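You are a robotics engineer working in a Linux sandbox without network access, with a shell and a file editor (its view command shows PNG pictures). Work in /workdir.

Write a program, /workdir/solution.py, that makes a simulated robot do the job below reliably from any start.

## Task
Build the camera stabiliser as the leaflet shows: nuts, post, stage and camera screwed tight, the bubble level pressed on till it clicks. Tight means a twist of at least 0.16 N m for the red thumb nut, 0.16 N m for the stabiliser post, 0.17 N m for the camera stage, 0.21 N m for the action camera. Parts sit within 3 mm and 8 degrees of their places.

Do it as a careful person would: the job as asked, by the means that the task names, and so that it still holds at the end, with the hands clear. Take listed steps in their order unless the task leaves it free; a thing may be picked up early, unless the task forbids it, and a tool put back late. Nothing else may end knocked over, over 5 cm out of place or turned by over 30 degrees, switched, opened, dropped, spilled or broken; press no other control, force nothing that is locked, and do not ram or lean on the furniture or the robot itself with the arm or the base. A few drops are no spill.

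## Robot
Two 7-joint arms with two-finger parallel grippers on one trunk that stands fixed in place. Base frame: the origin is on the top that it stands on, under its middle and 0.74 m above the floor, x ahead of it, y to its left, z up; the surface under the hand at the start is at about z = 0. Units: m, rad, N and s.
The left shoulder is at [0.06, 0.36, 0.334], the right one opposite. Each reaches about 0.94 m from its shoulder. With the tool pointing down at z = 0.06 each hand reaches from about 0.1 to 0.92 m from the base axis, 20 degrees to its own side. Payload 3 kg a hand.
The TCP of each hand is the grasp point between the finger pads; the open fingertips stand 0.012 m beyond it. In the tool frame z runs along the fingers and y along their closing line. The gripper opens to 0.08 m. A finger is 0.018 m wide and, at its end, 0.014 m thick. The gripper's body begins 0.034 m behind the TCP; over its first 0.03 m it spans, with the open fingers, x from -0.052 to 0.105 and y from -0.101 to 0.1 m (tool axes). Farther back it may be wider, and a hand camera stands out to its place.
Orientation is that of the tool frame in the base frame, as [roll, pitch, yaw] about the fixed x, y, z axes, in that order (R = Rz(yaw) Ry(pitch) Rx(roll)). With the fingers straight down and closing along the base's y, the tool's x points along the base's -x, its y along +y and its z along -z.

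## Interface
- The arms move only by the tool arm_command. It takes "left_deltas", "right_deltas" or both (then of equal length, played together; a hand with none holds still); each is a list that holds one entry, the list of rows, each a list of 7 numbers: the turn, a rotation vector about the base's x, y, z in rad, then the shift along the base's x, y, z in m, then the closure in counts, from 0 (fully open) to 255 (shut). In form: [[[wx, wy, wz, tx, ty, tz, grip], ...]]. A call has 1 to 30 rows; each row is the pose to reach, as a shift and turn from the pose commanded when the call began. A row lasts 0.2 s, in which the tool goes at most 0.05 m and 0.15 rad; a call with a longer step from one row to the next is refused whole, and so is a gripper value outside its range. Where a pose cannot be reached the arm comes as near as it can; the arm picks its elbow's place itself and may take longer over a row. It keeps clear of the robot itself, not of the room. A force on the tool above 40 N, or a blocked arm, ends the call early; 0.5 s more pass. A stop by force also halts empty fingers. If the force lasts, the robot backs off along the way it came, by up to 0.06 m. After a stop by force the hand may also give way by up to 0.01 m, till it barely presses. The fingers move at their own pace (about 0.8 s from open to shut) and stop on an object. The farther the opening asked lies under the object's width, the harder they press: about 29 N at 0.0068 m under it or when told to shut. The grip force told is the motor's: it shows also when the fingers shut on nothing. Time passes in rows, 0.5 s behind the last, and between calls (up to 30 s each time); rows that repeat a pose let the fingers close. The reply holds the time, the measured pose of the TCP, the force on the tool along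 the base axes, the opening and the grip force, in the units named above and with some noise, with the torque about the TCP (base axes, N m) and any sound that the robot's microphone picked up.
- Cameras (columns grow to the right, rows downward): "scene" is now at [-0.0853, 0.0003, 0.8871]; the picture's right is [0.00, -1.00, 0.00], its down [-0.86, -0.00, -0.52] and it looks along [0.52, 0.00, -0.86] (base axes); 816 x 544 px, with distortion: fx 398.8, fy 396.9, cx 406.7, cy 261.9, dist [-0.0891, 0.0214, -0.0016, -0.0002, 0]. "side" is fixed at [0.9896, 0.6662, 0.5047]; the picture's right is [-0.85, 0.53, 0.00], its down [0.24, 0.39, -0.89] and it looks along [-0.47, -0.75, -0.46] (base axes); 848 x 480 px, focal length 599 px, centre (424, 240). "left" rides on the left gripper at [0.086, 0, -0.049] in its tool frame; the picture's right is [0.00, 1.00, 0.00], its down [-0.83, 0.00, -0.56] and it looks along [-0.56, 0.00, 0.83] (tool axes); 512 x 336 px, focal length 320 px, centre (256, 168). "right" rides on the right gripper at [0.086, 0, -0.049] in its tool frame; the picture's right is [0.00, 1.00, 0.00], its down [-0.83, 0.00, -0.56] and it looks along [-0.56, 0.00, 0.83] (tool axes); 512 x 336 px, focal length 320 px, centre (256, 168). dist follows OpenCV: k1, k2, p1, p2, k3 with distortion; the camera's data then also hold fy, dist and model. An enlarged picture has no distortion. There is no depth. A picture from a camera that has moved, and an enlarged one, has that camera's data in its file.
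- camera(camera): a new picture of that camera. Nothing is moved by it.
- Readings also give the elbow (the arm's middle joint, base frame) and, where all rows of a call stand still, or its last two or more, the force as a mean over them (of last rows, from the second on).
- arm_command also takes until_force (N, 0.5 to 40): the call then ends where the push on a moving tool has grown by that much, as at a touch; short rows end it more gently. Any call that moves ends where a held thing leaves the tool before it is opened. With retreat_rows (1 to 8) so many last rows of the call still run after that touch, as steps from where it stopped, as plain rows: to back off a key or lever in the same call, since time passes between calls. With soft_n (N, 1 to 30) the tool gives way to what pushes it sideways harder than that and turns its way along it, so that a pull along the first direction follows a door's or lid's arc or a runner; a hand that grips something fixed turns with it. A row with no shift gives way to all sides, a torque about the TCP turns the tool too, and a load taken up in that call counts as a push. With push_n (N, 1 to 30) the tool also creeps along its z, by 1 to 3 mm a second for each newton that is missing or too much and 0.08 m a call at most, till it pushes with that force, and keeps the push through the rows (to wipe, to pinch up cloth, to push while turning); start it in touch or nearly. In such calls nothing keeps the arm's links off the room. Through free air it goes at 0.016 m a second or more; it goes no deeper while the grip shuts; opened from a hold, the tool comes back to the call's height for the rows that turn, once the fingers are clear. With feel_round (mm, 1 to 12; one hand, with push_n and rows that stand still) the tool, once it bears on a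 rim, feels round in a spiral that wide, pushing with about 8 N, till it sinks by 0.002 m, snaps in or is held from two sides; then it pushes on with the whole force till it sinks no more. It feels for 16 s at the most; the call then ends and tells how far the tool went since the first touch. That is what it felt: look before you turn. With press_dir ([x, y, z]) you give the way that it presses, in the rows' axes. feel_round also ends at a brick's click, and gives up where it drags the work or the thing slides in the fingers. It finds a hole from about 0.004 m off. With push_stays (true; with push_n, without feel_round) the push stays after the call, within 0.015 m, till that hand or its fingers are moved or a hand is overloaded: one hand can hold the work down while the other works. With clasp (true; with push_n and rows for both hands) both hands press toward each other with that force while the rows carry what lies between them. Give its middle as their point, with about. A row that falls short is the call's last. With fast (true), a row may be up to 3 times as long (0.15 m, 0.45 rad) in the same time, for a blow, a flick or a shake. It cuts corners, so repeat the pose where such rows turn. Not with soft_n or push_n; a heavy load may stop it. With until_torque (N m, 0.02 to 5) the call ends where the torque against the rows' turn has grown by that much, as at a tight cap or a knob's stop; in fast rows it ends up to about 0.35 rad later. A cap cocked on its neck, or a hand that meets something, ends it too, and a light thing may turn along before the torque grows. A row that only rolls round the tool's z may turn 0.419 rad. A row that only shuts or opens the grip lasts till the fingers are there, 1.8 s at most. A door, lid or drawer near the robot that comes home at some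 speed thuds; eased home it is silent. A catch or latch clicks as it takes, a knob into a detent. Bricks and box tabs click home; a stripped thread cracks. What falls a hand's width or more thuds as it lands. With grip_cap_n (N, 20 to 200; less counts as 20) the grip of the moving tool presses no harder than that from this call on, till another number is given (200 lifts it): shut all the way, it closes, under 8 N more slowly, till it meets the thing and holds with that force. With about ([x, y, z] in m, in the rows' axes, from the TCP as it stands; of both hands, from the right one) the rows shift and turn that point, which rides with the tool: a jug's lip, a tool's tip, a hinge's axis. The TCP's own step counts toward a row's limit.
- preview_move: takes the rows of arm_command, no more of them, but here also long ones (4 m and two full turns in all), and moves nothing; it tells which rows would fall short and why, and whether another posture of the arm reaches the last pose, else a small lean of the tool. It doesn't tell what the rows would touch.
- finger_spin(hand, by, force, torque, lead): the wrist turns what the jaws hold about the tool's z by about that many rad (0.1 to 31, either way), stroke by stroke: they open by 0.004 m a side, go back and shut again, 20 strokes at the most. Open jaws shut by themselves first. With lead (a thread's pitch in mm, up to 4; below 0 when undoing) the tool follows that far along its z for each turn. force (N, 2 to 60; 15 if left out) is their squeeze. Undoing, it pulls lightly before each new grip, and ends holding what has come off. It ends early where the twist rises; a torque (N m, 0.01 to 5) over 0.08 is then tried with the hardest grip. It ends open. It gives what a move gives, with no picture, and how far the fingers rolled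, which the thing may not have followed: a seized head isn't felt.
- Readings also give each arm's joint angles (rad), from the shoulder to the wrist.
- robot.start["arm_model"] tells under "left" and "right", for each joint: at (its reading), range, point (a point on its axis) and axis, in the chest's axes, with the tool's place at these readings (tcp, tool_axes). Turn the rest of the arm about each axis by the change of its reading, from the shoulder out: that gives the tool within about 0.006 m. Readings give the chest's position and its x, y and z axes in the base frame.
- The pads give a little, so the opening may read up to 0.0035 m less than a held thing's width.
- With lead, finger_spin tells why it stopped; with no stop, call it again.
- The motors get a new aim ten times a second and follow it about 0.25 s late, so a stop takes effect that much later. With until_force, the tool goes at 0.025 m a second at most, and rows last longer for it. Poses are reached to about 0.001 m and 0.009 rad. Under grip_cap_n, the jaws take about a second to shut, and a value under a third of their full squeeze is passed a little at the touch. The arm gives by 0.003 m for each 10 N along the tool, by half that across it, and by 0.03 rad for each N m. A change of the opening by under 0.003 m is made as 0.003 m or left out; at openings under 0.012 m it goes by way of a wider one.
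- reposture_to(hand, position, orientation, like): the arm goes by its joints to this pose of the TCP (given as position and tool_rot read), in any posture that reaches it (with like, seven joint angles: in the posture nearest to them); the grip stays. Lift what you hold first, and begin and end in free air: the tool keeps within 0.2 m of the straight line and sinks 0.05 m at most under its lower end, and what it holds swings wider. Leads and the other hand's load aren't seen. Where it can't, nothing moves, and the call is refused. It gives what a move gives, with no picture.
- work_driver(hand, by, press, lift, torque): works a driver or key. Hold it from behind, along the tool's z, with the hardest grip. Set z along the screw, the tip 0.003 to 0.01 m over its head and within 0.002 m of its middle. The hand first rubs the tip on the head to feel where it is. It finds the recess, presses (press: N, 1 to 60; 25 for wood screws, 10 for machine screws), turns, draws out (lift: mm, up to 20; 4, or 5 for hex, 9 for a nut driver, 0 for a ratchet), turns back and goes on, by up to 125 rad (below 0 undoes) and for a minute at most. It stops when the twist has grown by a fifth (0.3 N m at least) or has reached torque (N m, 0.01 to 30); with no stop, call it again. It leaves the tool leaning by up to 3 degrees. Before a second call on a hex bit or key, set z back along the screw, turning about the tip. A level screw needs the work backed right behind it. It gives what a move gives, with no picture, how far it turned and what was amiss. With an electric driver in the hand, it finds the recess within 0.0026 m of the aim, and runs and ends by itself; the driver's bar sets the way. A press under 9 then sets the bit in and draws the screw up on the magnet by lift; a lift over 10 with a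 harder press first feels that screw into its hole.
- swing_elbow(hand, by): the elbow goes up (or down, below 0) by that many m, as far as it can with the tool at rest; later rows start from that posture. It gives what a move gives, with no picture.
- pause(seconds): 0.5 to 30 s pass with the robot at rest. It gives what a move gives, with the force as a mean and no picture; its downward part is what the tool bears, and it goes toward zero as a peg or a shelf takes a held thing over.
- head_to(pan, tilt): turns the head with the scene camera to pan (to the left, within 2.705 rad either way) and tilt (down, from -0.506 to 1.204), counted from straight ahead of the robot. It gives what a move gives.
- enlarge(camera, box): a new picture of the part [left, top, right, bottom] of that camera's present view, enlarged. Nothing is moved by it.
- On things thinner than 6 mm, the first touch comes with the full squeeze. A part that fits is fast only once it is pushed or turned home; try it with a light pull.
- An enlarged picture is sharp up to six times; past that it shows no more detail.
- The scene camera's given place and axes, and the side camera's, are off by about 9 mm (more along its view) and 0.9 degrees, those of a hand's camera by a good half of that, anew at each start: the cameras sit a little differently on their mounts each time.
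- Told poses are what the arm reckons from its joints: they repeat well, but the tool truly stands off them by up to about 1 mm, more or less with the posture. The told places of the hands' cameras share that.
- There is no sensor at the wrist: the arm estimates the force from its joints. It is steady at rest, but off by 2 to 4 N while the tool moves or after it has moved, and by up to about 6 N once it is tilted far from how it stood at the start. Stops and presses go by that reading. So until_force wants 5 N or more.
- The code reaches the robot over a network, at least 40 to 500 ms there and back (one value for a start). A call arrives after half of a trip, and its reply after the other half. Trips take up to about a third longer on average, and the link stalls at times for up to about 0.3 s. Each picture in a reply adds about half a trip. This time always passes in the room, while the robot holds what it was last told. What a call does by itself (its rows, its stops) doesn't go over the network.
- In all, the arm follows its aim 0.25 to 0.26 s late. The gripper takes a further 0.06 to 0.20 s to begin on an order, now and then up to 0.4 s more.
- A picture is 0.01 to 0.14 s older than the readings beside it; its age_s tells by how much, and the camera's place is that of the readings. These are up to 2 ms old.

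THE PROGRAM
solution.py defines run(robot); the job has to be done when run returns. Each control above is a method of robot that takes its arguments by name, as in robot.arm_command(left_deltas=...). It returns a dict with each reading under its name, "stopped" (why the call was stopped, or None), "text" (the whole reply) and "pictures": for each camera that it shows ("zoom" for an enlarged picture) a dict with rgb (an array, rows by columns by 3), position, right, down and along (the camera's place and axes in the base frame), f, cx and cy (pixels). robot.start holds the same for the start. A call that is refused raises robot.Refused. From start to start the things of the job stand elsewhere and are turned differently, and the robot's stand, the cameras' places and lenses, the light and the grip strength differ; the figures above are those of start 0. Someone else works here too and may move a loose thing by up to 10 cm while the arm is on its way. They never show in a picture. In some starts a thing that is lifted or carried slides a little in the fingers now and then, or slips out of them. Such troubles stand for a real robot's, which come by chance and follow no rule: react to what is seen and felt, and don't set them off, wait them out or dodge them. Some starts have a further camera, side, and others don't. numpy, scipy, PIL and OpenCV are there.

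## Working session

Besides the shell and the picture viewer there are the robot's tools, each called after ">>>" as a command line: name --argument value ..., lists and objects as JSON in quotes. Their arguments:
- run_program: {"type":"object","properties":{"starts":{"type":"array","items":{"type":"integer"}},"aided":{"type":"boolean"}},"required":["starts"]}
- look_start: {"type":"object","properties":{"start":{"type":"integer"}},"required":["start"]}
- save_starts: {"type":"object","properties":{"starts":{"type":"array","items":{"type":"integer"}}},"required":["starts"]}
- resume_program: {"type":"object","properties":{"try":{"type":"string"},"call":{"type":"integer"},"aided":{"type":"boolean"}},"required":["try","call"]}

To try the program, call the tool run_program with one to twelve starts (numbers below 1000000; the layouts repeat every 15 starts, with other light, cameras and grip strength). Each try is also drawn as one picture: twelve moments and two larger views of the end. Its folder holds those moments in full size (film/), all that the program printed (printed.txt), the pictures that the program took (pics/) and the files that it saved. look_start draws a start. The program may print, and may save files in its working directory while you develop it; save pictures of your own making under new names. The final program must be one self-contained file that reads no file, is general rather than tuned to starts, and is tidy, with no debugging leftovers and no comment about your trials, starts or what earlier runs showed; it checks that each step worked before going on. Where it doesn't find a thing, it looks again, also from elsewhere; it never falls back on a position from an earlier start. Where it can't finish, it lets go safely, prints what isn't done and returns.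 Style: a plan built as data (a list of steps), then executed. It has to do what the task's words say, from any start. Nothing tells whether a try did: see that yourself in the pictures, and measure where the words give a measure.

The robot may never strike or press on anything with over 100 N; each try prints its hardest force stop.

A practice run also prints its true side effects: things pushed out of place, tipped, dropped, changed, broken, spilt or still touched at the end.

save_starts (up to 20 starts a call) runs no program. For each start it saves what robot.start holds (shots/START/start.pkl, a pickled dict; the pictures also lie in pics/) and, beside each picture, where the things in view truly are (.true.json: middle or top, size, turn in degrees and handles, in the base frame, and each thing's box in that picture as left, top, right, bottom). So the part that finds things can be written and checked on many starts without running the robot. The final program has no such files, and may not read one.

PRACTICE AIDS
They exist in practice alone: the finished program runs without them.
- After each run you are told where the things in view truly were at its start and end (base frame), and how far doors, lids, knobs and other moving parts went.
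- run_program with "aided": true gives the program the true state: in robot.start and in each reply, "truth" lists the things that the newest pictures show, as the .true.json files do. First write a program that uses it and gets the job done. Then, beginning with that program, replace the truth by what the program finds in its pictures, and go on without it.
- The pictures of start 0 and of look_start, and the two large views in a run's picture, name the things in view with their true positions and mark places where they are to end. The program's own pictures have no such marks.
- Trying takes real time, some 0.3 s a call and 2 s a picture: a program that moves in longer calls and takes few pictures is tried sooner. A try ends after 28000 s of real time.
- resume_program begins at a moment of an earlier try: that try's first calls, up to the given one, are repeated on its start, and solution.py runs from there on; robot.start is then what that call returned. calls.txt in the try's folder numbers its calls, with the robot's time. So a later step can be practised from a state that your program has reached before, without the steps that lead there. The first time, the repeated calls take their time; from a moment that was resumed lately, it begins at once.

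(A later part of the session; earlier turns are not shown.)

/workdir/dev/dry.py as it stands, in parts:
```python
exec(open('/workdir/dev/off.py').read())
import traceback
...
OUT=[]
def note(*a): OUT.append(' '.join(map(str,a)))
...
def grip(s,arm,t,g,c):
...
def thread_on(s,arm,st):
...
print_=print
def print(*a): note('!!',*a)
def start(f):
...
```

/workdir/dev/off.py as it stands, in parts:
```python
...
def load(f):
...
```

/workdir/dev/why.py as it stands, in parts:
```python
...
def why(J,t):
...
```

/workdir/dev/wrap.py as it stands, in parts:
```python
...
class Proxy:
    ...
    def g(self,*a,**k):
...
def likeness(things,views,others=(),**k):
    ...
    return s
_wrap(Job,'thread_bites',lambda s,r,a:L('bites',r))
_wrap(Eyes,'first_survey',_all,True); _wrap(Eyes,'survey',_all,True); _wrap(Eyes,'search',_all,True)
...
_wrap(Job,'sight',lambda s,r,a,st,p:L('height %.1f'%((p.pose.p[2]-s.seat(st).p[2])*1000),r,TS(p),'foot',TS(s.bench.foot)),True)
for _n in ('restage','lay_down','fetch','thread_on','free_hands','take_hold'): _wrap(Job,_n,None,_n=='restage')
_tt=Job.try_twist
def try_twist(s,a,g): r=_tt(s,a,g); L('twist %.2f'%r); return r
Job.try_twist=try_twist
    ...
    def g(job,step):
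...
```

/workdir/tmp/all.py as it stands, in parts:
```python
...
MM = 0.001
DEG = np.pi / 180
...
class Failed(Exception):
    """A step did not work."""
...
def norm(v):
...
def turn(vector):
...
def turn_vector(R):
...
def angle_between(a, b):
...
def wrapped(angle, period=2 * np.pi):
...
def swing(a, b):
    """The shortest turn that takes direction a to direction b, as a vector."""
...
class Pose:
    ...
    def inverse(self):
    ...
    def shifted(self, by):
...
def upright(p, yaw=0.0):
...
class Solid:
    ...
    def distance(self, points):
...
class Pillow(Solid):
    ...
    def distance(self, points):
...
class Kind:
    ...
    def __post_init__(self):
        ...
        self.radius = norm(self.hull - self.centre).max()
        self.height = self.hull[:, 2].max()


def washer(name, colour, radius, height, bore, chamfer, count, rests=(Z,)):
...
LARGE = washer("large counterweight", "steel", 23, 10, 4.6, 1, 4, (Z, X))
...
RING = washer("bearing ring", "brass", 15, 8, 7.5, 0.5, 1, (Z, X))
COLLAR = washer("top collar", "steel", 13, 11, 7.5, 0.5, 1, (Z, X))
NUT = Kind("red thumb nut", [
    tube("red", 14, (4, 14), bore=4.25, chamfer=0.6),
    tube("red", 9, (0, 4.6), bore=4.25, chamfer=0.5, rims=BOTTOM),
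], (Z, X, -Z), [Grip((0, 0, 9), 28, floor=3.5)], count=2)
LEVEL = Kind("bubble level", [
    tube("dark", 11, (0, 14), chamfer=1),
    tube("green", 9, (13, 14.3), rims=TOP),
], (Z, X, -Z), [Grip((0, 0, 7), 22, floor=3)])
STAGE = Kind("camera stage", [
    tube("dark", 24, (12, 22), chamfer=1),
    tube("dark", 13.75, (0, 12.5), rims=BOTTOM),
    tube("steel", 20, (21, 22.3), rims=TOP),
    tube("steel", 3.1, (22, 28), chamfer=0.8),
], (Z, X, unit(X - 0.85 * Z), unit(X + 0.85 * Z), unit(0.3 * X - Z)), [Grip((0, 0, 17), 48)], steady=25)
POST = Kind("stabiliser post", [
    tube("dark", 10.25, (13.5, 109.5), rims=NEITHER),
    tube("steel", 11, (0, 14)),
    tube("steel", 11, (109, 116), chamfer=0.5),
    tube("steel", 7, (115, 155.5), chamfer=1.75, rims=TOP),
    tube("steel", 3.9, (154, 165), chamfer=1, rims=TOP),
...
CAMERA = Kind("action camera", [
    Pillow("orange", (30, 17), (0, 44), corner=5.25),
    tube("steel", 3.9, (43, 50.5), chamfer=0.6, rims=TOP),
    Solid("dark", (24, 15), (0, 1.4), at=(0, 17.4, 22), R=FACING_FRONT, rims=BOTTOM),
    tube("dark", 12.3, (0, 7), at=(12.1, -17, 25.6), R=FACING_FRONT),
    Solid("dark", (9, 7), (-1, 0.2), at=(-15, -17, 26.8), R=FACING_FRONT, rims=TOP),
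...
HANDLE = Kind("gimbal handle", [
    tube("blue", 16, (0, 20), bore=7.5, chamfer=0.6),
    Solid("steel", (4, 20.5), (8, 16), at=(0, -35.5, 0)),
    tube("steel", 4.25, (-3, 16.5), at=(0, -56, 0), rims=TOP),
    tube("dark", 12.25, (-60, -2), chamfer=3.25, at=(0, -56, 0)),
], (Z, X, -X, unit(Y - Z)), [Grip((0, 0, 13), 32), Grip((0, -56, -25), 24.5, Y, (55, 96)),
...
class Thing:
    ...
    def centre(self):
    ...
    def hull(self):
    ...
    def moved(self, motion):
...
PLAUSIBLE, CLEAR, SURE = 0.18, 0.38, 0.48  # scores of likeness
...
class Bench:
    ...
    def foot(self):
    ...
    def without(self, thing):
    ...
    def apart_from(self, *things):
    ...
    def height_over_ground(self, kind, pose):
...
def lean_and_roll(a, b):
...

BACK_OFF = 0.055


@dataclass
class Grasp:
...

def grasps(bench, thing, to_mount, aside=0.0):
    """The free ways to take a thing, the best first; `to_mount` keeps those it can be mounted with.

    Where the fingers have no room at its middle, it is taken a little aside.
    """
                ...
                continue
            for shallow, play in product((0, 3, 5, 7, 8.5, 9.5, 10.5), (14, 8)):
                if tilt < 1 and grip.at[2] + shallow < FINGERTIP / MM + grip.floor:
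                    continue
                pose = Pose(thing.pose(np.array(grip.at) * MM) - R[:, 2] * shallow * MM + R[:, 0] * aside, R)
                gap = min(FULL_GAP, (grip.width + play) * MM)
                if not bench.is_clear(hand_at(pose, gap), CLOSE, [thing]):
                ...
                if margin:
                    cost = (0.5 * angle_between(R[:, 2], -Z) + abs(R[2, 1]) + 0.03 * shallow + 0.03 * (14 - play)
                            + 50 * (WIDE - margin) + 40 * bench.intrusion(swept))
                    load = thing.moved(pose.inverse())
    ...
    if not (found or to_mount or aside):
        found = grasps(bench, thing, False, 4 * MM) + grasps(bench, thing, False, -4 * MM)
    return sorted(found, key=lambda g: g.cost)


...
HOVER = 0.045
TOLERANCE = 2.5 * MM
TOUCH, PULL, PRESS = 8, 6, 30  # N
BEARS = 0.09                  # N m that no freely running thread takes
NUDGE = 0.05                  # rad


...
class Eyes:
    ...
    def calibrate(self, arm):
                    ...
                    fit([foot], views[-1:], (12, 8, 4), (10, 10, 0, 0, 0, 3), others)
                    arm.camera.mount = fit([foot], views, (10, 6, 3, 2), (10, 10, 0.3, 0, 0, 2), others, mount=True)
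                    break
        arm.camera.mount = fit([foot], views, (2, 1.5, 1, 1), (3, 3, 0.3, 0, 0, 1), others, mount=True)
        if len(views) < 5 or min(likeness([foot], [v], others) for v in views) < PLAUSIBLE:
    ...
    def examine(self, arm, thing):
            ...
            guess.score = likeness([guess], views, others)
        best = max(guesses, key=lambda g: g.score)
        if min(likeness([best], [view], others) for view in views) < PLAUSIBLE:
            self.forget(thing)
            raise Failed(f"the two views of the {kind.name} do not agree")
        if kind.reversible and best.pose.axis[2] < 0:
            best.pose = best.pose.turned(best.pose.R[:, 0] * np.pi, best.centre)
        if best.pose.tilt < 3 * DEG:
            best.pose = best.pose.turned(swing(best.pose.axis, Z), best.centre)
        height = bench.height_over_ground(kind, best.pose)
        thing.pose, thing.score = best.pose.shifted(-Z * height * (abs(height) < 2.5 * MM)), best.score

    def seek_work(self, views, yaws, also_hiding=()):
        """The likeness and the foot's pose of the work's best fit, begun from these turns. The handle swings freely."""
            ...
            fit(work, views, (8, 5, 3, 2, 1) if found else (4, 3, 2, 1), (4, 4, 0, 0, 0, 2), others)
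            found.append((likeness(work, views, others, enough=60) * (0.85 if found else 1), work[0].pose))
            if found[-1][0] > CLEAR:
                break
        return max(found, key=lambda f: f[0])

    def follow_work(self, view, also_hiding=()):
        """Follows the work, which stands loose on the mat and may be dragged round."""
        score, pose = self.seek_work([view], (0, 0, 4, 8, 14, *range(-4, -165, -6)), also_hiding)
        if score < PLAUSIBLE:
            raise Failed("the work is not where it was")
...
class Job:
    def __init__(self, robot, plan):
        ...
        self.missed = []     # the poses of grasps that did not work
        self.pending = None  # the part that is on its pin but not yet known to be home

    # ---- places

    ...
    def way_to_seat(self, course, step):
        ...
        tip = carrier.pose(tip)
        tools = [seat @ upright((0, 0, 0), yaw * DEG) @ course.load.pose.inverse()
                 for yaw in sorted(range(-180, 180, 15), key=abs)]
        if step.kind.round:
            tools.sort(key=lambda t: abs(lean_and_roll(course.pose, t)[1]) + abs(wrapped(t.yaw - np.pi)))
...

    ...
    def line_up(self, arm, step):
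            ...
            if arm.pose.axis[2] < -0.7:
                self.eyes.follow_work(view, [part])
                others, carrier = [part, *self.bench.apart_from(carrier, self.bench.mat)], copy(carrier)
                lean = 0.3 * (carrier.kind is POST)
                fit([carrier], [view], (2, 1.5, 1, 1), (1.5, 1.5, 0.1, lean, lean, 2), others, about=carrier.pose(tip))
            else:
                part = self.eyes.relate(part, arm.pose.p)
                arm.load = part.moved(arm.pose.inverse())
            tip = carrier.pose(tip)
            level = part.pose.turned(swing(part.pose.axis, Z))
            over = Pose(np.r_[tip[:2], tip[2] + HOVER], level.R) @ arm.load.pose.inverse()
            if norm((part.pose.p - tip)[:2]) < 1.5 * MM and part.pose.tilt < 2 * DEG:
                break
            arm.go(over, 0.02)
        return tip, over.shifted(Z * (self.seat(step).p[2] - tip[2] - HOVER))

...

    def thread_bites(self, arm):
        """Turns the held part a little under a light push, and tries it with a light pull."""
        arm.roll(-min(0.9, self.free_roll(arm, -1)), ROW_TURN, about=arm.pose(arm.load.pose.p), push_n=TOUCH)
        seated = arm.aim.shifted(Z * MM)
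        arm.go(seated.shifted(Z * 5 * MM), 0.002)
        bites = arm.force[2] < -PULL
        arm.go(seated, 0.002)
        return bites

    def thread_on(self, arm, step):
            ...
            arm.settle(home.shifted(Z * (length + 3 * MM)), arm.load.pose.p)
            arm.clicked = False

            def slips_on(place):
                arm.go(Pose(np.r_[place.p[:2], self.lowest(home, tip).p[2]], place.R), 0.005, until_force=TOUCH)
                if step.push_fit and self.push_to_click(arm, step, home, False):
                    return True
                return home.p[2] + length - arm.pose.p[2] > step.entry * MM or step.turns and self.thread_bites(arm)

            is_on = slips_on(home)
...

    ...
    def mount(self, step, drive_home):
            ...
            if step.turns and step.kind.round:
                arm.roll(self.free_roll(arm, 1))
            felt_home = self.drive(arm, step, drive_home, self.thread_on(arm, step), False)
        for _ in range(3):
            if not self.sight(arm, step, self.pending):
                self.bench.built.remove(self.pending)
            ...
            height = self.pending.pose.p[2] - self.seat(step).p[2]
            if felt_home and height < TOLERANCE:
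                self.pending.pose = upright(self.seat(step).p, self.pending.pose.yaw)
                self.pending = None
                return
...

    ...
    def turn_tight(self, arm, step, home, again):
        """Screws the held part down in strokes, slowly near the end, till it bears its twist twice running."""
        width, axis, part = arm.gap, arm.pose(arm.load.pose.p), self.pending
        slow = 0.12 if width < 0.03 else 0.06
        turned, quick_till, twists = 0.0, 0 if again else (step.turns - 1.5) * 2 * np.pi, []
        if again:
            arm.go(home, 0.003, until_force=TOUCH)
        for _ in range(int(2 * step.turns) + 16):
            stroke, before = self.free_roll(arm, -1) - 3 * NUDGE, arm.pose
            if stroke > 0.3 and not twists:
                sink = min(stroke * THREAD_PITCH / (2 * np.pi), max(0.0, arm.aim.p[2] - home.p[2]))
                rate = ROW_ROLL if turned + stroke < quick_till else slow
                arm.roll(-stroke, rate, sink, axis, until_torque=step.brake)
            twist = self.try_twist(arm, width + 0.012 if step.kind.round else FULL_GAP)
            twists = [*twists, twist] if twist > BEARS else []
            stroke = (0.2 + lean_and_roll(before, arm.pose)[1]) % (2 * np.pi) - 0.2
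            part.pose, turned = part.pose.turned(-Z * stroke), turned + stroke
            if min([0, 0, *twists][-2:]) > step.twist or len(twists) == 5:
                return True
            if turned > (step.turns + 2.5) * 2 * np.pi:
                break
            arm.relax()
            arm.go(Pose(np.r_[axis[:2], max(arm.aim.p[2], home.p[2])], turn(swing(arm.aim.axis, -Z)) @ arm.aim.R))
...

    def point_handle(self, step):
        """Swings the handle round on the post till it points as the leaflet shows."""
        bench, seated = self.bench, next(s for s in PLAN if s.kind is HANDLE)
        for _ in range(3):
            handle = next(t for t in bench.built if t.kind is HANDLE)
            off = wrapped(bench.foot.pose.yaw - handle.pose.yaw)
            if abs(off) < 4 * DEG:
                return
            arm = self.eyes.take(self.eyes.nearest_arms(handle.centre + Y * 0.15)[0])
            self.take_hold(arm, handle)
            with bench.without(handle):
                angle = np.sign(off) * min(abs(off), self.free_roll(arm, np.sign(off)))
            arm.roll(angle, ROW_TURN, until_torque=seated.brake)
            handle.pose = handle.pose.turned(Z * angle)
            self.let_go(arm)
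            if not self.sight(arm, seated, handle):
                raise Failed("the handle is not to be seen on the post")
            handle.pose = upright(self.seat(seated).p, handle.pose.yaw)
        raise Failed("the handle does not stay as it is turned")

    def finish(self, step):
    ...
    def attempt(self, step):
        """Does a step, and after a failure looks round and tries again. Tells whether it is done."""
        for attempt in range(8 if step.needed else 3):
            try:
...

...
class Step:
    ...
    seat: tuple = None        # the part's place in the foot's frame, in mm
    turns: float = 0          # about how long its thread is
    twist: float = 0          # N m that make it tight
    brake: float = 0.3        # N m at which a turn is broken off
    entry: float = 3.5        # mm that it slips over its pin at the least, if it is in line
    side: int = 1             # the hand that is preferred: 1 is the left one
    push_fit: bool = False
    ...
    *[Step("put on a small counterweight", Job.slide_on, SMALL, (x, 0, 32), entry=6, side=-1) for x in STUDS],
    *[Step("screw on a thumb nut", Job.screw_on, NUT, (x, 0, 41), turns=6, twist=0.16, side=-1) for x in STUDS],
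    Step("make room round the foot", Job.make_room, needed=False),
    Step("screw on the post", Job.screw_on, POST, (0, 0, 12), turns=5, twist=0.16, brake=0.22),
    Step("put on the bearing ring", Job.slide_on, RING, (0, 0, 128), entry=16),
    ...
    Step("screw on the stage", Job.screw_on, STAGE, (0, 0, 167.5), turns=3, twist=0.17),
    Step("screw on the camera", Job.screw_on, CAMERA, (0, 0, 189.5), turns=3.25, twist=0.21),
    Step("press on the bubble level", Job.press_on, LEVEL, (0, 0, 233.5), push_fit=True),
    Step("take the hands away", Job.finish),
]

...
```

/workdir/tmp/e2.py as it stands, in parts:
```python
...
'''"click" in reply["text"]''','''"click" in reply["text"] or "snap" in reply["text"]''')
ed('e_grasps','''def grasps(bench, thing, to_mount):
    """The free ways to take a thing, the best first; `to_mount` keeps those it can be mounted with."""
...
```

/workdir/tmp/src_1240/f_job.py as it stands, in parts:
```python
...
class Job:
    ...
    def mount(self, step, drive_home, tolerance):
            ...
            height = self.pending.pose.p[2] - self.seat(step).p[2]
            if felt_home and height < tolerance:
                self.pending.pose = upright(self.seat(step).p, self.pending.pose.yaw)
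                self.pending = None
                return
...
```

```bash
cd /workdir; cp -r src tmp/src_1730; cat > tmp/e1.py <<'E'
import sys; sys.path.insert(0,'/workdir/dev'); from ed import ed
ed('b_parts','''        self.height = self.hull[:, 2].max()
''','''        self.height = self.hull[:, 2].max()
        self.hanging = Pose().turned(X * self.droop * DEG, self.solids[0].pose.p)
''')
ed('e_grasps','''BACK_OFF = 0.055
''','''BACK_OFF = 0.055
# How far a grip may lie from the pads' middle, in mm: toward their tips, and toward their lower edge.
PINCHES = ((0, 0), (3, 0), (5, 0), (7, 0), (8.5, 0), (8.5, 3), (8.5, 5), (9.5, 0), (9.5, 4), (9.5, 6.5), (10.5, 0))
''','''            for shallow, play in product((0, 3, 5, 7, 8.5, 9.5, 10.5), (14, 8)):
                if tilt < 1 and grip.at[2] + shallow < FINGERTIP / MM + grip.floor:
                    continue
                pose = Pose(thing.pose(np.array(grip.at) * MM) - R[:, 2] * shallow * MM + R[:, 0] * aside, R)
''','''            for (shallow, high), play in product(PINCHES, (14, 8)):
                if tilt < 1 and grip.at[2] + shallow < FINGERTIP / MM + grip.floor or high and (to_mount or aside):
                    continue
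                off = np.array([aside + high * np.sign(R[2, 0]), 0, -shallow])
                pose = Pose(thing.pose(np.array(grip.at) * MM) + R @ off * MM, R)
''','''                    cost = (0.5 * angle_between(R[:, 2], -Z) + abs(R[2, 1]) + 0.03 * shallow + 0.03 * (14 - play)
''','''                    cost = (0.5 * angle_between(R[:, 2], -Z) + abs(R[2, 1]) + 0.03 * (shallow + high + 14 - play)
''','''grasps(bench, thing, False, 4 * MM) + grasps(bench, thing, False, -4 * MM)''','''grasps(bench, thing, False, 4) + grasps(bench, thing, False, -4)''',
'''def grasps(bench, thing, to_mount, aside=0.0):''','''def grasps(bench, thing, to_mount, aside=0):''',
'''it is taken a little aside.''','''it is taken a few mm aside.''')
ed('f_job','''TOLERANCE = 2.5 * MM
TOUCH, PULL, PRESS = 8, 6, 30  # N
BEARS = 0.09                  # N m that no freely running thread takes
NUDGE = 0.05                  # rad
''','''TOUCH, PULL, PRESS = 8, 3.2, 30  # N
BEARS = 0.09                    # N m that a freely running thread seldom takes
NUDGE, LAST_BIT = 0.05, 1.3     # rad: a trial twist, and the end of a thread, where it may begin to bear
''',
'(10, 10, 0.3, 0, 0, 2), others, mount=True)','(10, 10, 0, 0, 0, 2), others, mount=True)',
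'(3, 3, 0.3, 0, 0, 1), others, mount=True)','(3, 3, 0, 0, 0, 1), others, mount=True)',
'''            found.append((likeness(work, views, others, enough=60) * (0.85 if found else 1), work[0].pose))
            if found[-1][0] > CLEAR:
                break
        return max(found, key=lambda f: f[0])

    def follow_work(self, view, also_hiding=()):
        """Follows the work, which stands loose on the mat and may be dragged round."""
        score, pose = self.seek_work([view], (0, 0, 4, 8, 14, *range(-4, -165, -6)), also_hiding)
''','''            score = likeness(work, views, others, enough=60)
            if score > CLEAR:
                return score, work[0].pose
            found.append((score * (0.7 if yaw else 0.85 if found else 1), work[0].pose))
        return max(found, key=lambda f: f[0])

    def follow_work(self, view, also_hiding, twisted=False):
        """Follows the work, which stands loose on the mat and is dragged round by a hard twist."""
        score, pose = self.seek_work([view], (0, 0, *range(-4, -60, -5), 4, 9) if twisted else (0, 0), also_hiding)
''',
'''        self.pending = None  # the part that is on its pin but not yet known to be home
''','''        self.pending = None  # the part that is on its pin but not yet known to be home
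        self.turned = 0.0    # how far that part has been screwed on
''',
'''        tools = [seat @ upright((0, 0, 0), yaw * DEG) @ course.load.pose.inverse()
                 for yaw in sorted(range(-180, 180, 15), key=abs)]
''','''        yaws = sorted(range(-180, 180, 15), key=abs) if step.heading is None else [step.heading]
        tools = [seat @ upright((0, 0, 0), yaw * DEG) @ course.load.pose.inverse() for yaw in yaws]
''',
'''            level = part.pose.turned(swing(part.pose.axis, Z))
            over = Pose(np.r_[tip[:2], tip[2] + HOVER], level.R) @ arm.load.pose.inverse()
            if norm((part.pose.p - tip)[:2]) < 1.5 * MM and part.pose.tilt < 2 * DEG:
''','''            level = part.pose.turned(swing(part.pose.axis, Z))
            if step.heading is not None:
                level = upright(tip, self.seat(step).yaw + step.heading * DEG)
            over = Pose(np.r_[tip[:2], tip[2] + HOVER], level.R) @ arm.load.pose.inverse()
            if norm((part.pose.p - tip)[:2]) < 1.5 * MM and norm(turn_vector(level.R @ part.pose.R.T)) < 2 * DEG:
''',
'''    def thread_bites(self, arm):
        """Turns the held part a little under a light push, and tries it with a light pull."""
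        arm.roll(-min(0.9, self.free_roll(arm, -1)), ROW_TURN, about=arm.pose(arm.load.pose.p), push_n=TOUCH)
        seated = arm.aim.shifted(Z * MM)
        arm.go(seated.shifted(Z * 5 * MM), 0.002)
        bites = arm.force[2] < -PULL
        arm.go(seated, 0.002)
        return bites
''','''    def thread_bites(self, arm, step, entered):
        """Turns the held part a little under a light push: it has caught if it sinks in or stands a light pull.

        If it has not, it is turned back, so that the work cannot come up with it.
        """
        angle = min(0.9, self.free_roll(arm, -1))
        arm.roll(-angle, ROW_TURN, about=arm.pose(arm.load.pose.p), push_n=TOUCH)
        bites, seated = arm.pose.p[2] < entered, arm.aim.shifted(Z * MM)
        if not bites:
            arm.go(seated.shifted(Z * 5 * MM), 0.002)
            bites = arm.force[2] < -PULL
        arm.go(seated, 0.002)
        if bites:
            self.turned = angle
        else:
            back = min(angle + 0.3 * step.kind.round, self.free_roll(arm, 1))
            arm.roll(back, ROW_TURN, about=arm.pose(arm.load.pose.p))
        return bites
''',
'''            arm.clicked = False

            def slips_on(place):
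                arm.go(Pose(np.r_[place.p[:2], self.lowest(home, tip).p[2]], place.R), 0.005, until_force=TOUCH)
                if step.push_fit and self.push_to_click(arm, step, home, False):
                    return True
                return home.p[2] + length - arm.pose.p[2] > step.entry * MM or step.turns and self.thread_bites(arm)
''','''            arm.clicked, self.turned, entered = False, 0.0, home.p[2] + length - step.entry * MM

            def slips_on(place):
                arm.go(Pose(np.r_[place.p[:2], self.lowest(home, tip).p[2]], place.R), 0.005, until_force=TOUCH)
                if step.push_fit and self.push_to_click(arm, step, home, False):
                    return True
                return arm.pose.p[2] < entered or step.turns and self.thread_bites(arm, step, entered)
''',
'''            self.eyes.follow_work(view, [part])
            seat, (carrier, tip) = self.seat(step), self.pin(step)
            others, guesses = bench.apart_from(bench.mat), []
        hanging = Pose().turned(X * kind.droop * DEG, kind.solids[0].pose.p)
        for height, yaw in product(np.arange(0, carrier.pose(tip)[2] - seat.p[2], 3 * MM),
                                   range(0, 360, 360 if kind.round else 10)):
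            pose = seat @ upright(Z * height, yaw * DEG) @ hanging
''','''            self.eyes.follow_work(view, [part], twisted=bool(step.turns))
            seat, (carrier, tip) = self.seat(step), self.pin(step)
            others, guesses = bench.apart_from(bench.mat), []
        highest = carrier.pose(tip)[2] - seat.p[2] if part is self.pending else MM
        for height, yaw in product(np.arange(0, highest, 3 * MM), range(0, 360, 360 if kind.round else 10)):
            pose = seat @ upright(Z * height, yaw * DEG) @ kind.hanging
''',
'''        best = max(guesses, key=lambda g: g.score)
        return Thing(kind, best.pose @ hanging.inverse(), best.score)

    def take_hold(self, arm, part):
        """Grips a part that sits on its pin, from above."""
        options = [grasp for grasp in grasps(self.bench, part, True) if grasp.pose.axis[2] < -0.99]
        for grasp in sorted(options, key=lambda g: self.effort(arm, g) + 0.1 * abs(wrapped(g.pose.yaw - np.pi))):
            course, lifted = self.way_to_grasp(arm, part, grasp)
            if lifted:
                return self.grip(arm, part, grasp, course)
        raise Failed(f"found no way to grip the {part.kind.name} on its pin")
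''','''        return max(guesses, key=lambda g: g.score)

    def holds(self, arm, part):
        """The grasps for a part that sits on its pin, each with the course to just before it and on to it."""
        for grasp in sorted(grasps(self.bench, part, True),
                            key=lambda g: self.effort(arm, g) + 0.1 * abs(wrapped(g.pose.yaw - np.pi))):
            before = Course(arm, grasp.gap).travel(grasp.before)
            there = before.straight(grasp.pose, close_to=[part])
            if there:
                yield grasp, before, there

    def take_hold(self, arm, part):
        """Grips a part that sits on its pin, from above."""
        for grasp, course, _ in self.holds(arm, part):
            if grasp.pose.axis[2] < -0.99:
                return self.grip(arm, part, grasp, course)
        raise Failed(f"found no way to grip the {part.kind.name} on its pin")
''',
'''                arm.roll(self.free_roll(arm, 1))
            felt_home = self.drive(arm, step, drive_home, self.thread_on(arm, step), False)
        for _ in range(3):
''','''                arm.roll(max(0.0, self.free_roll(arm, 1) - 0.6))
            felt_home = self.drive(arm, step, drive_home, self.thread_on(arm, step), False)
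        for tolerance in (3.2 * MM, 4.5 * MM, 4.5 * MM):
''',
'''            if felt_home and height < TOLERANCE:
                self.pending.pose = upright(self.seat(step).p, self.pending.pose.yaw)
''','''            if felt_home and height < tolerance:
                self.pending.pose = upright(self.seat(step).p, self.pending.pose.yaw) @ step.kind.hanging
''',
'''        """Screws the held part down in strokes, slowly near the end, till it bears its twist twice running."""
        width, axis, part = arm.gap, arm.pose(arm.load.pose.p), self.pending
        slow = 0.12 if width < 0.03 else 0.06
        turned, quick_till, twists = 0.0, 0 if again else (step.turns - 1.5) * 2 * np.pi, []
        if again:
            arm.go(home, 0.003, until_force=TOUCH)
        for _ in range(int(2 * step.turns) + 16):
            stroke, before = self.free_roll(arm, -1) - 3 * NUDGE, arm.pose
            if stroke > 0.3 and not twists:
                sink = min(stroke * THREAD_PITCH / (2 * np.pi), max(0.0, arm.aim.p[2] - home.p[2]))
                rate = ROW_ROLL if turned + stroke < quick_till else slow
                arm.roll(-stroke, rate, sink, axis, until_torque=step.brake)
            twist = self.try_twist(arm, width + 0.012 if step.kind.round else FULL_GAP)
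            twists = [*twists, twist] if twist > BEARS else []
            stroke = (0.2 + lean_and_roll(before, arm.pose)[1]) % (2 * np.pi) - 0.2
            part.pose, turned = part.pose.turned(-Z * stroke), turned + stroke
            if min([0, 0, *twists][-2:]) > step.twist or len(twists) == 5:
                return True
            if turned > (step.turns + 2.5) * 2 * np.pi:
                break
''','''        """Screws the held part down in strokes till, at the end of its thread, it bears its twist twice running."""
        width, axis, part, twists = arm.gap, arm.pose(arm.load.pose.p), self.pending, []
        free_run = step.turns * 2 * np.pi - LAST_BIT
        give_up = max(self.turned, free_run) + 5 * np.pi
        if again:
            arm.go(home, 0.003, until_force=TOUCH)
        for _ in range(int(3 * step.turns) + 18):
            room, before = self.free_roll(arm, -1) - 3 * NUDGE, arm.pose
            quick = np.clip(free_run - self.turned, 0, room)
            strokes = (quick, ROW_ROLL, 0.4), (room - quick, 0.12 if width < 0.03 else 0.06, step.brake)
            for angle, rate, brake in strokes if room > 0.3 and not twists else ():
                sink = min(angle * THREAD_PITCH / (2 * np.pi), max(0.0, arm.aim.p[2] - home.p[2]))
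                if angle > NUDGE and arm.roll(-angle, rate, sink, axis, until_torque=brake):
                    break
            twist = self.try_twist(arm, width + 0.012 if step.kind.round else FULL_GAP)
            twists = [*twists, twist] if twist > BEARS else []
            stroke = (0.2 + lean_and_roll(before, arm.pose)[1]) % (2 * np.pi) - 0.2
            part.pose, self.turned = part.pose.turned(-Z * stroke), self.turned + stroke
            faces_ahead = step.kind.round or not DEG < wrapped(part.pose.yaw - self.seat(step).yaw) < 25 * DEG
            if min([0, 0, *twists][-2:]) > step.twist and self.turned > free_run and faces_ahead or len(twists) == 6:
                return True
            if self.turned > give_up:
                break
''',
'''        bench, seated = self.bench, next(s for s in PLAN if s.kind is HANDLE)
        for _ in range(3):
            handle = next(t for t in bench.built if t.kind is HANDLE)
            off = wrapped(bench.foot.pose.yaw - handle.pose.yaw)
            if abs(off) < 4 * DEG:
                return
            arm = self.eyes.take(self.eyes.nearest_arms(handle.centre + Y * 0.15)[0])
            self.take_hold(arm, handle)
            with bench.without(handle):
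                angle = np.sign(off) * min(abs(off), self.free_roll(arm, np.sign(off)))
            arm.roll(angle, ROW_TURN, until_torque=seated.brake)
            handle.pose = handle.pose.turned(Z * angle)
            self.let_go(arm)
            if not self.sight(arm, seated, handle):
                raise Failed("the handle is not to be seen on the post")
            handle.pose = upright(self.seat(seated).p, handle.pose.yaw)
        raise Failed("the handle does not stay as it is turned")
''','''        seated, handle = next(s for s in PLAN if s.kind is HANDLE), next(t for t in self.bench.built if t.kind is HANDLE)
        arm = self.eyes.take(max(self.arms, key=lambda arm: norm(arm.pose.p - arm.berth.p)))
        for attempt in range(6):
            if not self.sight(arm, seated, handle):
                raise Failed("the handle is not to be seen on the post")
            seat = self.seat(seated)
            handle.pose = upright(seat.p, handle.pose.yaw) @ HANDLE.hanging
            off = wrapped(seat.yaw - handle.pose.yaw)
            if abs(off) < 4 * DEG:
                return
            off += np.sign(off) * min(attempt, 2) * DEG
            way = self.way_to_swing(arm, handle, seat.p, off)
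            if not way:
                arm = self.eyes.take(arm.other)
                continue
            self.grip(arm, handle, *way[1:])
            arm.roll(way[0], ROW_TURN, about=seat.p, until_torque=seated.brake)
            handle.pose = arm.load.moved(arm.pose).pose
            self.let_go(arm)
        raise Failed("the handle does not point ahead")
''',
'''    def point_handle(self, step):
''','''    def way_to_swing(self, arm, part, pivot, angle):
        """The most of an angle by which a part can be swung in one grasp, that grasp and the course to it."""
        ways = []
        for grasp, before, course in islice(self.holds(arm, part), 12):
            with self.bench.without(part):
                for partly in np.linspace(0, angle, int(abs(angle) / 0.25) + 2)[1:]:
                    pose = grasp.pose.turned(Z * partly, pivot)
                    course = course.straight(pose, close_to=self.bench.built)
                    if not course.straight(pose.shifted(-pose.axis * BACK_OFF), close_to=self.bench.built):
                        break
                    ways.append((partly, grasp, before))
                else:
                    break
        return max(ways, key=lambda way: abs(way[0]), default=None)

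    def point_handle(self, step):
''',
'''    turns: float = 0          # about how long its thread is
''','''    turns: float = 0          # how long its thread is
''',
'''    entry: float = 3.5        # mm that it slips over its pin at the least, if it is in line
''','''    entry: float = 3          # mm by which it has surely slipped over its pin
    heading: float = None     # degrees against the foot at which it is set on, to face ahead when it is tight
''',
'turns=6, twist=0.16','turns=6.5, twist=0.16','turns=5, twist=0.16','turns=4, twist=0.16','turns=3.25, twist=0.21)','turns=3, twist=0.21, heading=-4)',
'''    Step("take the hands away", Job.finish),
''','''    Step("point the handle ahead again", Job.point_handle, needed=False),
    Step("take the hands away", Job.finish),
''',
'for attempt in range(8 if step.needed else 3):','for attempt in range(10 if step.needed else 2):')
E
python tmp/e1.py; sed -i "s/_wrap(Job,'thread_bites',lambda s,r,a:/_wrap(Job,'thread_bites',lambda s,r,*a:/" dev/wrap.py
sed -i "s/^for _n in ('restage','lay_down','fetch','thread_on','free_hands','take_hold')/_wrap(Job,'way_to_swing',lambda s,r,a,p,v,an:L('swing %.1f'%(an\/DEG),r and '%.1f'%(r[0]\/DEG)))\nfor _n in ('restage','lay_down','fetch','thread_on','free_hands','take_hold')/; s/L('twist %.2f'%r)/L('twist %.2f turned %.0f'%(r,s.turned\/DEG))/" dev/wrap.py
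(python dev/dry.py runs/020_start15/state02.txt runs/020_start17/state02.txt > tmp/d1.txt 2>&1 &) ; python dev/dry.py runs/020_start18/state02.txt runs/020_start19/state02.txt; sleep 5; cat tmp/d1.txt
```

```text
020_start18 -> 546,-245/t0 LIMIT [-0.1  0.7  0.8  1.9 -0.7  0.8 -3.7] [0.57 0.02 0.09] -> 577,307/t0 l:hand@282,242/t80 lean32 m18 -> 429,-233/t90 r:hand@429,-233/t90 lean0 m18 [handle yaw -15 tool [ 0.3  1.  -0. ]] -> 591,188/t0 l:came@510,245/t90 lean24 m18 -> 579,200/t0 | left 0 elbow 0.52 0.47 cpu 72
020_start19 r:coun@572,-354/t39 lean39 m4 -> 558,-318/t0 -> 561,308/t0 -> 603,236/t0 l:hand@304,242/t87 lean20 m18 -> 426,-231/t90 r:hand@426,-231/t90 lean10 m18 [handle yaw -15 tool [ 0.3  1.  -0.2]] l:came@530,162/t88 lean15 m4 -> 563,171/t0 | left 0 elbow 0.52 0.43 cpu 76
020_start15 -> 552,-264/t0 r:nut@329,-240/t90 lean10 m18 -> 545,-242/t90 r:nut@545,-242/t90 lean30 m18 -> 545,-242/t0 -> 545,177/t0 l:hand@395,272/t0 lean0 m10 [handle yaw 0 tool [-0.  0. -1.]] l:came@551,277/t91 lean52 m18 -> 565,172/t0 | left 0 elbow 0.52 0.39 cpu 35
020_start17 -> 558,-316/t0 l:hand@291,260/t87 lean20 m18 [handle yaw -165 tool [ 0.2 -0.9 -0.4]] l:came@559,175/t90 lean50 m18 -> 595,290/t0 -> 563,307/t0 | left 0 elbow 0.52 0.49 cpu 35/workdir/tmp/all.py:1008: UserWarning: Gimbal lock detected. Setting third angle to zero since it is not possible to uniquely determine all angles.
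  reply = self.robot.arm_command(**{f"{self.side}_deltas": [rows]}, **options)
```

```bash
cd /workdir; cat > dev/rests.py <<'E'
LIB=1
exec(open('/workdir/dev/dry.py').read())
import warnings; warnings.simplefilter('ignore')
rng=np.random.default_rng(int(sys.argv[2]) if len(sys.argv)>2 else 0)
def upto(run,k):
    f='runs/%s/state%02d.txt'%(run,k); start(f); J.to_do=list(PLAN[k:]); return J
if sys.argv[1]=='handle':
  for run in ('024_start51','024_start52','024_start48'):
    for off in (8,-8,25):
        upto(run,19); h=[t for t in J.bench.built if t.kind is HANDLE][0]; h.pose=upright(h.pose.p,J.bench.foot.pose.yaw+off*DEG)@HANDLE.hanging
        def slide(view,t,*a): t.score=1-abs(wrapped(t.pose.yaw-h.pose.yaw))*.01
        _f=Job.find_on_pin; Job.find_on_pin=lambda s,v,st,p:Thing(p.kind,p.pose,.5)
        t0=time.time(); ok=J.attempt(J.to_do[0]); print_(*OUT,off,ok,'%.1f'%(wrapped(h.pose.yaw-J.bench.foot.pose.yaw)/DEG),'cpu %.0f'%(time.time()-t0),flush=True)
else:
  K={'nut':(NUT,9),'large':(LARGE,4),'post':(POST,11),'ring':(RING,12),'handle2':(HANDLE,13),'collar':(COLLAR,15),'stage':(STAGE,16),'camera':(CAMERA,17),'level':(LEVEL,18)}
  for name in sys.argv[1].split(','):
    kind,k=K[name]
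    for up in kind.rests:
      if kind is POST and up[2]==1: continue
      for rep in range(1):
        upto(rng.choice(['024_start51','024_start52','024_start48']),k); b=J.bench
        ts=[t for t in b.loose if t.kind is kind]; t=ts[0]; b.loose=[u for u in b.loose if u is t or u.kind is not kind]
        for _ in range(200):
            p=b.foot.pose.p+np.r_[rng.uniform(-.13,.13),rng.uniform(-.3,.3),0]; t.pose=Pose(p,turn(Z*rng.uniform(0,6.28))@turn(swing(up,Z))); t.pose=t.pose.shifted(-Z*b.height_over_ground(kind,t.pose))
            if min(u.distance(t.hull).min() for u in b.apart_from(t,b.mat))>.004: break
        note(name,up.round(1),(t.centre-b.foot.pose.p).round(2)); t0=time.time(); st=J.to_do[0]
        try: J.fetch(st); note('OK')
        except Failed as e: note('FAILED',e)
        print_(*OUT[1:],'cpu %.0f'%(time.time()-t0),flush=True)
E
(python dev/rests.py nut,large,post,ring,collar,level > tmp/d1.txt 2>&1 &) ; python dev/rests.py handle; python dev/rests.py stage; sleep 20; cat tmp/d1.txt
```

```text
024_start51 !! point the handle ahead again: the handle does not point ahead !! point the handle ahead again: the handle does not point ahead 8 False 8.0 cpu 9
024_start51 !! point the handle ahead again: the handle does not point ahead !! point the handle ahead again: the handle does not point ahead -8 False -8.0 cpu 9
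024_start51 !! point the handle ahead again: the handle does not point ahead !! point the handle ahead again: the handle does not point ahead 25 False 25.0 cpu 9
024_start52 !! point the handle ahead again: the handle does not point ahead !! point the handle ahead again: the handle does not point ahead 8 False 8.0 cpu 10
024_start52 !! point the handle ahead again: the handle does not point ahead !! point the handle ahead again: the handle does not point ahead -8 False -8.0 cpu 9
024_start52 !! point the handle ahead again: the handle does not point ahead !! point the handle ahead again: the handle does not point ahead 25 False 25.0 cpu 10
024_start48 !! point the handle ahead again: the handle does not point ahead !! point the handle ahead again: the handle does not point ahead 8 False 8.0 cpu 9
024_start48 !! point the handle ahead again: the handle does not point ahead !! point the handle ahead again: the handle does not point ahead -8 False -8.0 cpu 9
024_start48 !! point the handle ahead again: the handle does not point ahead !! point the handle ahead again: the handle does not point ahead 25 False 25.0 cpu 9
stage [0. 0. 1.] [-0.06 -0.28  0.01] OK cpu 1
stage [1. 0. 0.] [0.09 0.26 0.02] l:stag@586,355/t90 lean20 m18 -> 384,-59/t0 OK cpu 2
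stage [ 0.8  0.  -0.6] [-0.14  0.21  0.02] l:stag@354,216/t130 lean10 m18 -> 595,172/t90 l:stag@595,172/t90 lean20 m18 -> 595,172/t0 OK cpu 13
stage [0.8 0.  0.6] [ 0.05 -0.19  0.02] -> 551,-262/t0 OK cpu 2
stage [ 0.3  0.  -1. ] [-0.1   0.11  0.01] l:stag@400,1/t163 lean20 m4 -> 564,115/t90 l:stag@564,115/t90 lean30 m18 -> 578,205/t0 OK cpu 9
nut [0. 0. 1.] [-0.06 -0.28  0.01] OK cpu 1
nut [1. 0. 0.] [0.09 0.25 0.01] l:nut@582,351/t90 lean10 m18 -> 573,380/t0 OK cpu 2
nut [-0. -0. -1.] [-0.13  0.21  0.01] FAILED found no way to take the red thumb nut cpu 4
large [0. 0. 1.] [ 0.06 -0.19  0.01] OK cpu 1
large [1. 0. 0.] [-0.06 -0.05  0.02] r:coun@439,-149/t90 lean40 m18 -> 553,-411/t0 OK cpu 2
post [1. 0. 0.] [-0.05  0.17  0.01] l:post@446,267/t90 lean0 m10 -> 446,-136/t0 OK cpu 2
ring [0. 0. 1.] [-0.03  0.3   0.  ] -> 573,210/t0 OK cpu 2
ring [1. 0. 0.] [0.05 0.09 0.01] l:ring@544,192/t90 lean15 m4 -> 378,-54/t90 l:ring@378,-54/t90 lean30 m18 -> 573,380/t0 OK cpu 7
collar [0. 0. 1.] [-0.05 -0.01  0.01] l:coll@445,-4/t0 lean20 m4 FAILED found no place to put the top collar down cpu 7
collar [1. 0. 0.] [ 0.12 -0.08  0.01] l:coll@612,15/t90 lean50 m18 -> 560,409/t0 OK cpu 2
level [0. 0. 1.] [ 0.1  -0.16  0.01] OK cpu 1
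level [1. 0. 0.] [-0.11  0.21  0.01] FAILED found no way to take the bubble level cpu 2
level [-0. -0. -1.] [ 0.1  -0.26  0.01] r:leve@595,-367/t180 lean0 m18 -> 563,-362/t180 r:leve@563,-362/t180 lean0 m18 -> 563,-362/t180 r:leve@563,-362/t180 lean0 m18 -> 563,-362/t180 r:leve@563,-362/t180 lean0 m18 -> 563,-362/t180 FAILED found no way to take the bubble level cpu 96
```

```bash
cd /workdir; cat > tmp/r1.py <<'E'
exec(open('/workdir/dev/why.py').read().split("if __name__")[0])
J=load('runs/024_start51/state18.txt'); b=J.bench
t=b.loose[0]
for kind in (LEVEL,NUT):
  t.kind=kind; t.pose=Pose((.595,-.367,0),turn(swing(-Z,Z))); t.pose=t.pose.shifted(-Z*b.height_over_ground(kind,t.pose)); print(t.pose.p)
  seen=set()
  for g in grasps(b,t,False):
    lean=round(angle_between(g.pose.axis,-Z)/DEG*np.sign(g.pose.R[2,0]))
    if lean in seen: continue
    seen.add(lean); w=landings(g.load,g.pose.R,g.gap)
    print(kind.name,lean,(g.load.centre*1000).round(1),'cost %.2f'%g.cost,[('%.1f'%c,round(angle_between(p.axis,-Z)/DEG)) for c,p in w[:3]])
J=load('runs/024_start51/state19.txt'); b=J.bench; h=[t for t in b.built if t.kind is HANDLE][0]; h.pose=h.pose@HANDLE.hanging
why(J,h)
for g in grasps(b,h,True): print(g.pose.p,g.pose.axis,g.margin)
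E
python tmp/r1.py
```

```text
[ 0.595 -0.367  0.026]
bubble level 0 [-0.   0.   7.2] cost 0.21 [('9.4', 0)]
bubble level -10 [0.  0.  8.6] cost 0.34 [('9.5', 10)]
bubble level 10 [-0.   0.   8.6] cost 0.34 [('9.5', 10)]
bubble level -20 [0.1 0.  8.6] cost 0.43 [('9.7', 20)]
bubble level 20 [-0.1  0.   8.6] cost 0.43 [('9.7', 20)]
bubble level 30 [-3.1  0.   8.6] cost 0.61 [('9.7', 30)]
bubble level -30 [ 3.1 -0.   8.6] cost 0.61 [('10.7', 30)]
bubble level 40 [-3.1  0.   8.6] cost 0.69 [('9.9', 40)]
bubble level 50 [-3.1  0.   8.6] cost 0.78 [('10.0', 50)]
[ 0.595 -0.367  0.026]
red thumb nut 0 [ 0.  -0.   6.5] cost 0.26 [('9.5', 0)]
red thumb nut -10 [-0.3 -0.   7.5] cost 0.37 [('9.7', 10)]
red thumb nut 10 [ 0.3 -0.   7.5] cost 0.37 [('9.7', 10)]
red thumb nut -20 [ 3.3 -0.   7.6] cost 0.58 [('9.7', 20)]
red thumb nut 20 [-3.3 -0.   7.6] cost 0.58 [('9.7', 20)]
red thumb nut 30 [-5.5 -0.   7.8] cost 0.74 [('9.7', 30)]
red thumb nut -30 [ 5.5 -0.   7.8] cost 0.74 [('10.6', 30)]
red thumb nut 40 [-5.2  0.   8. ] cost 0.83 [('9.8', 40)]
red thumb nut 50 [-5.   0.   8.2] cost 0.92 [('9.9', 50)]
gimbal handle [ 521. -104.  126.] tilt 4 score 0.47
  mount 0 right {}
  mount 0 left {}
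  any   4 right {'blocked': 4}
  any   4 left {'blocked': 4}
```

```bash
cd /workdir; cat > tmp/e2.py <<'E'
import sys; sys.path.insert(0,'/workdir/dev'); from ed import ed
ed('e_grasps','''            leans = range(-50, 51, 10) if abs(y[2]) < 0.1 or grip.axis is not None else [0]
''','''            most = 80 if thing.centre[2] > 0.1 else 50
            leans = range(-most, most + 1, 10) if abs(y[2]) < 0.1 or grip.axis is not None else [0]
''','''        for left in np.linspace(0, kind.steady * DEG, 5 if to_go < DEG else 1) if norm(full) < 2 else ():
''','''        steady = kind.steady if to_go < DEG else min(kind.steady, 14)
        for left in np.linspace(0, steady * DEG, 5) if norm(full) < 2 else ():
''')
E
python tmp/e2.py; python tmp/r1.py; (python dev/rests.py nut,level 1 > tmp/d1.txt 2>&1 &) ; python dev/rests.py handle; sleep 10; cat tmp/d1.txt
```

```text
[ 0.595 -0.367  0.026]
bubble level 0 [-0.   0.   7.2] cost 0.21 [('9.4', 0)]
bubble level -10 [0.  0.  8.6] cost 0.34 [('9.5', 10)]
bubble level 10 [-0.   0.   8.6] cost 0.34 [('9.5', 10)]
bubble level -20 [0.1 0.  8.6] cost 0.43 [('6.7', 56), ('9.7', 20)]
bubble level 20 [-0.1  0.   8.6] cost 0.43 [('9.7', 20)]
bubble level 30 [-3.1  0.   8.6] cost 0.61 [('9.7', 30)]
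bubble level -30 [ 3.1 -0.   8.6] cost 0.61 [('5.8', 46), ('5.8', 50), ('6.1', 53)]
bubble level 40 [-3.1  0.   8.6] cost 0.69 [('9.9', 40)]
bubble level 50 [-3.1  0.   8.6] cost 0.78 [('5.6', 26), ('5.9', 30), ('6.9', 29)]
[ 0.595 -0.367  0.026]
red thumb nut 0 [ 0.  -0.   6.5] cost 0.26 [('9.5', 0)]
red thumb nut -10 [-0.3 -0.   7.5] cost 0.37 [('9.7', 10)]
red thumb nut 10 [ 0.3 -0.   7.5] cost 0.37 [('9.7', 10)]
red thumb nut -20 [ 3.3 -0.   7.6] cost 0.58 [('6.7', 56), ('9.7', 20)]
red thumb nut 20 [-3.3 -0.   7.6] cost 0.58 [('9.7', 20)]
red thumb nut 30 [-5.5 -0.   7.8] cost 0.74 [('9.7', 30)]
red thumb nut -30 [ 5.5 -0.   7.8] cost 0.74 [('5.7', 50), ('5.8', 46), ('6.0', 53)]
red thumb nut 40 [-5.2  0.   8. ] cost 0.83 [('9.8', 40)]
red thumb nut 50 [-5.   0.   8.2] cost 0.92 [('5.5', 30), ('5.6', 26), ('6.6', 29)]
gimbal handle [ 521. -104.  126.] tilt 4 score 0.47
  mount 6 right {'blocked': 6}
  mount 6 left {'blocked': 6}
  any   50 right {'blocked': 50}
  any   50 left {'blocked': 50}
[ 0.55  -0.105  0.12 ] [-0.068 -0.864 -0.499] 0.004
[ 0.55  -0.105  0.12 ] [ 0.007  0.867 -0.499] 0.004
[ 0.55  -0.105  0.12 ] [-0.061 -0.938 -0.341] 0.004
[ 0.55  -0.105  0.12 ] [ 0.019  0.94  -0.341] 0.004
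[ 0.55  -0.105  0.12 ] [-0.053 -0.983 -0.173] 0.004
[ 0.55  -0.105  0.12 ] [ 0.032  0.984 -0.173] 0.004
024_start51 r:hand@520,-100/t4 lean60 m4 8 True 0.0 cpu 2
024_start51 r:hand@520,-107/t4 lean60 m4 -8 True 0.0 cpu 1
024_start51 r:hand@519,-93/t4 lean60 m4 25 True 0.0 cpu 2
024_start52 r:hand@518,101/t4 lean60 m4 8 True -0.0 cpu 2
024_start52 r:hand@518,94/t4 lean60 m4 -8 True 0.0 cpu 2
024_start52 r:hand@516,107/t4 lean60 m4 25 True 0.0 cpu 2
024_start48 r:hand@517,-2/t4 lean60 m4 8 True 0.0 cpu 2
024_start48 r:hand@515,-8/t4 lean60 m4 -8 True 0.0 cpu 2
024_start48 r:hand@517,4/t4 lean60 m4 25 True 0.0 cpu 2
nut [0. 0. 1.] [ 0.12 -0.21  0.01] OK cpu 1
nut [1. 0. 0.] [-0.05 -0.04  0.01] r:nut@443,59/t90 lean15 m4 -> 529,-189/t90 r:nut@529,-189/t90 lean30 m18 -> 529,-189/t0 OK cpu 6
```

```bash
cd /workdir; python dev/rests.py camera 1; cat tmp/d1.txt
```

```text
camera [0. 0. 1.] [ 0.12 -0.22  0.03] OK cpu 1
camera [0.2 1.  0. ] [-0.07 -0.05  0.02] l:came@420,45/t90 lean17 m18 -> 413,-29/t0 OK cpu 18
camera [0.4 0.9 0. ] [-0.01 -0.27  0.02] r:came@485,-377/t90 lean0 m18 -> 550,-289/t90 r:came@550,-289/t90 lean0 m18 -> 550,-289/t90 r:came@550,-289/t90 lean10 m18 -> 565,-364/t90 r:came@565,-364/t90 lean0 m18 -> 565,-364/t90 FAILED found no way to take the action camera cpu 19
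camera [0.6 0.8 0. ] [-0.   -0.19  0.03] l:came@490,-92/t90 lean0 m18 -> 563,270/t90 l:came@563,270/t90 lean0 m18 -> 563,270/t90 l:came@563,270/t90 lean0 m18 -> 563,270/t90 l:came@563,270/t90 lean0 m18 -> 563,270/t90 FAILED found no way to take the action camera cpu 15
camera [-0. -1. -0.] [-0.05 -0.18  0.02] r:came@442,-282/t90 lean0 m18 -> 550,-289/t90 r:came@550,-289/t90 lean30 m18 -> 550,-289/t0 OK cpu 6
camera [1. 0. 0.] [ 0.02 -0.21  0.03] r:came@513,-206/t90 lean0 m18 -> 551,-262/t90 r:came@551,-262/t90 lean0 m18 -> 551,-262/t90 r:came@551,-262/t90 lean0 m18 -> 551,-262/t90 r:came@551,-262/t90 lean0 m18 -> 551,-262/t90 FAILED found no way to take the action camera cpu 21
camera [-1. -0. -0.] [0.05 0.25 0.03] l:came@547,351/t90 lean30 m18 -> 563,270/t0 OK cpu 2
camera [-0. -0. -1.] [0.04 0.21 0.03] l:came@532,212/t180 lean50 m18 -> 609,157/t90 l:came@609,157/t90 lean30 m18 LIMIT [ 0.7  4.   0.5 -4.2 -0.2  4.4  0.5] [0.64 0.2  0.07] -> 579,202/t0 LIMIT [ 0.   7.5  0.3 -5.5 -0.   2.2  0.4] [0.64 0.2  0.11] OK cpu 11
nut [0. 0. 1.] [ 0.12 -0.21  0.01] OK cpu 1
nut [1. 0. 0.] [-0.05 -0.04  0.01] r:nut@443,59/t90 lean15 m4 -> 529,-189/t90 r:nut@529,-189/t90 lean30 m18 -> 529,-189/t0 OK cpu 6
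nut [-0. -0. -1.] [ 0.01 -0.28  0.01] r:nut@509,-384/t180 lean50 m18 -> 560,-359/t180 r:nut@560,-359/t180 lean50 m18 -> 560,-359/t180 r:nut@560,-359/t180 lean50 m18 -> 560,-299/t90 r:nut@560,-299/t90 lean30 m18 -> 560,-359/t0 FAILED found no way to take the red thumb nut cpu 89
level [0. 0. 1.] [-0.05 -0.03  0.01] l:leve@443,70/t0 lean20 m4 FAILED found no place to put the bubble level down cpu 24
```

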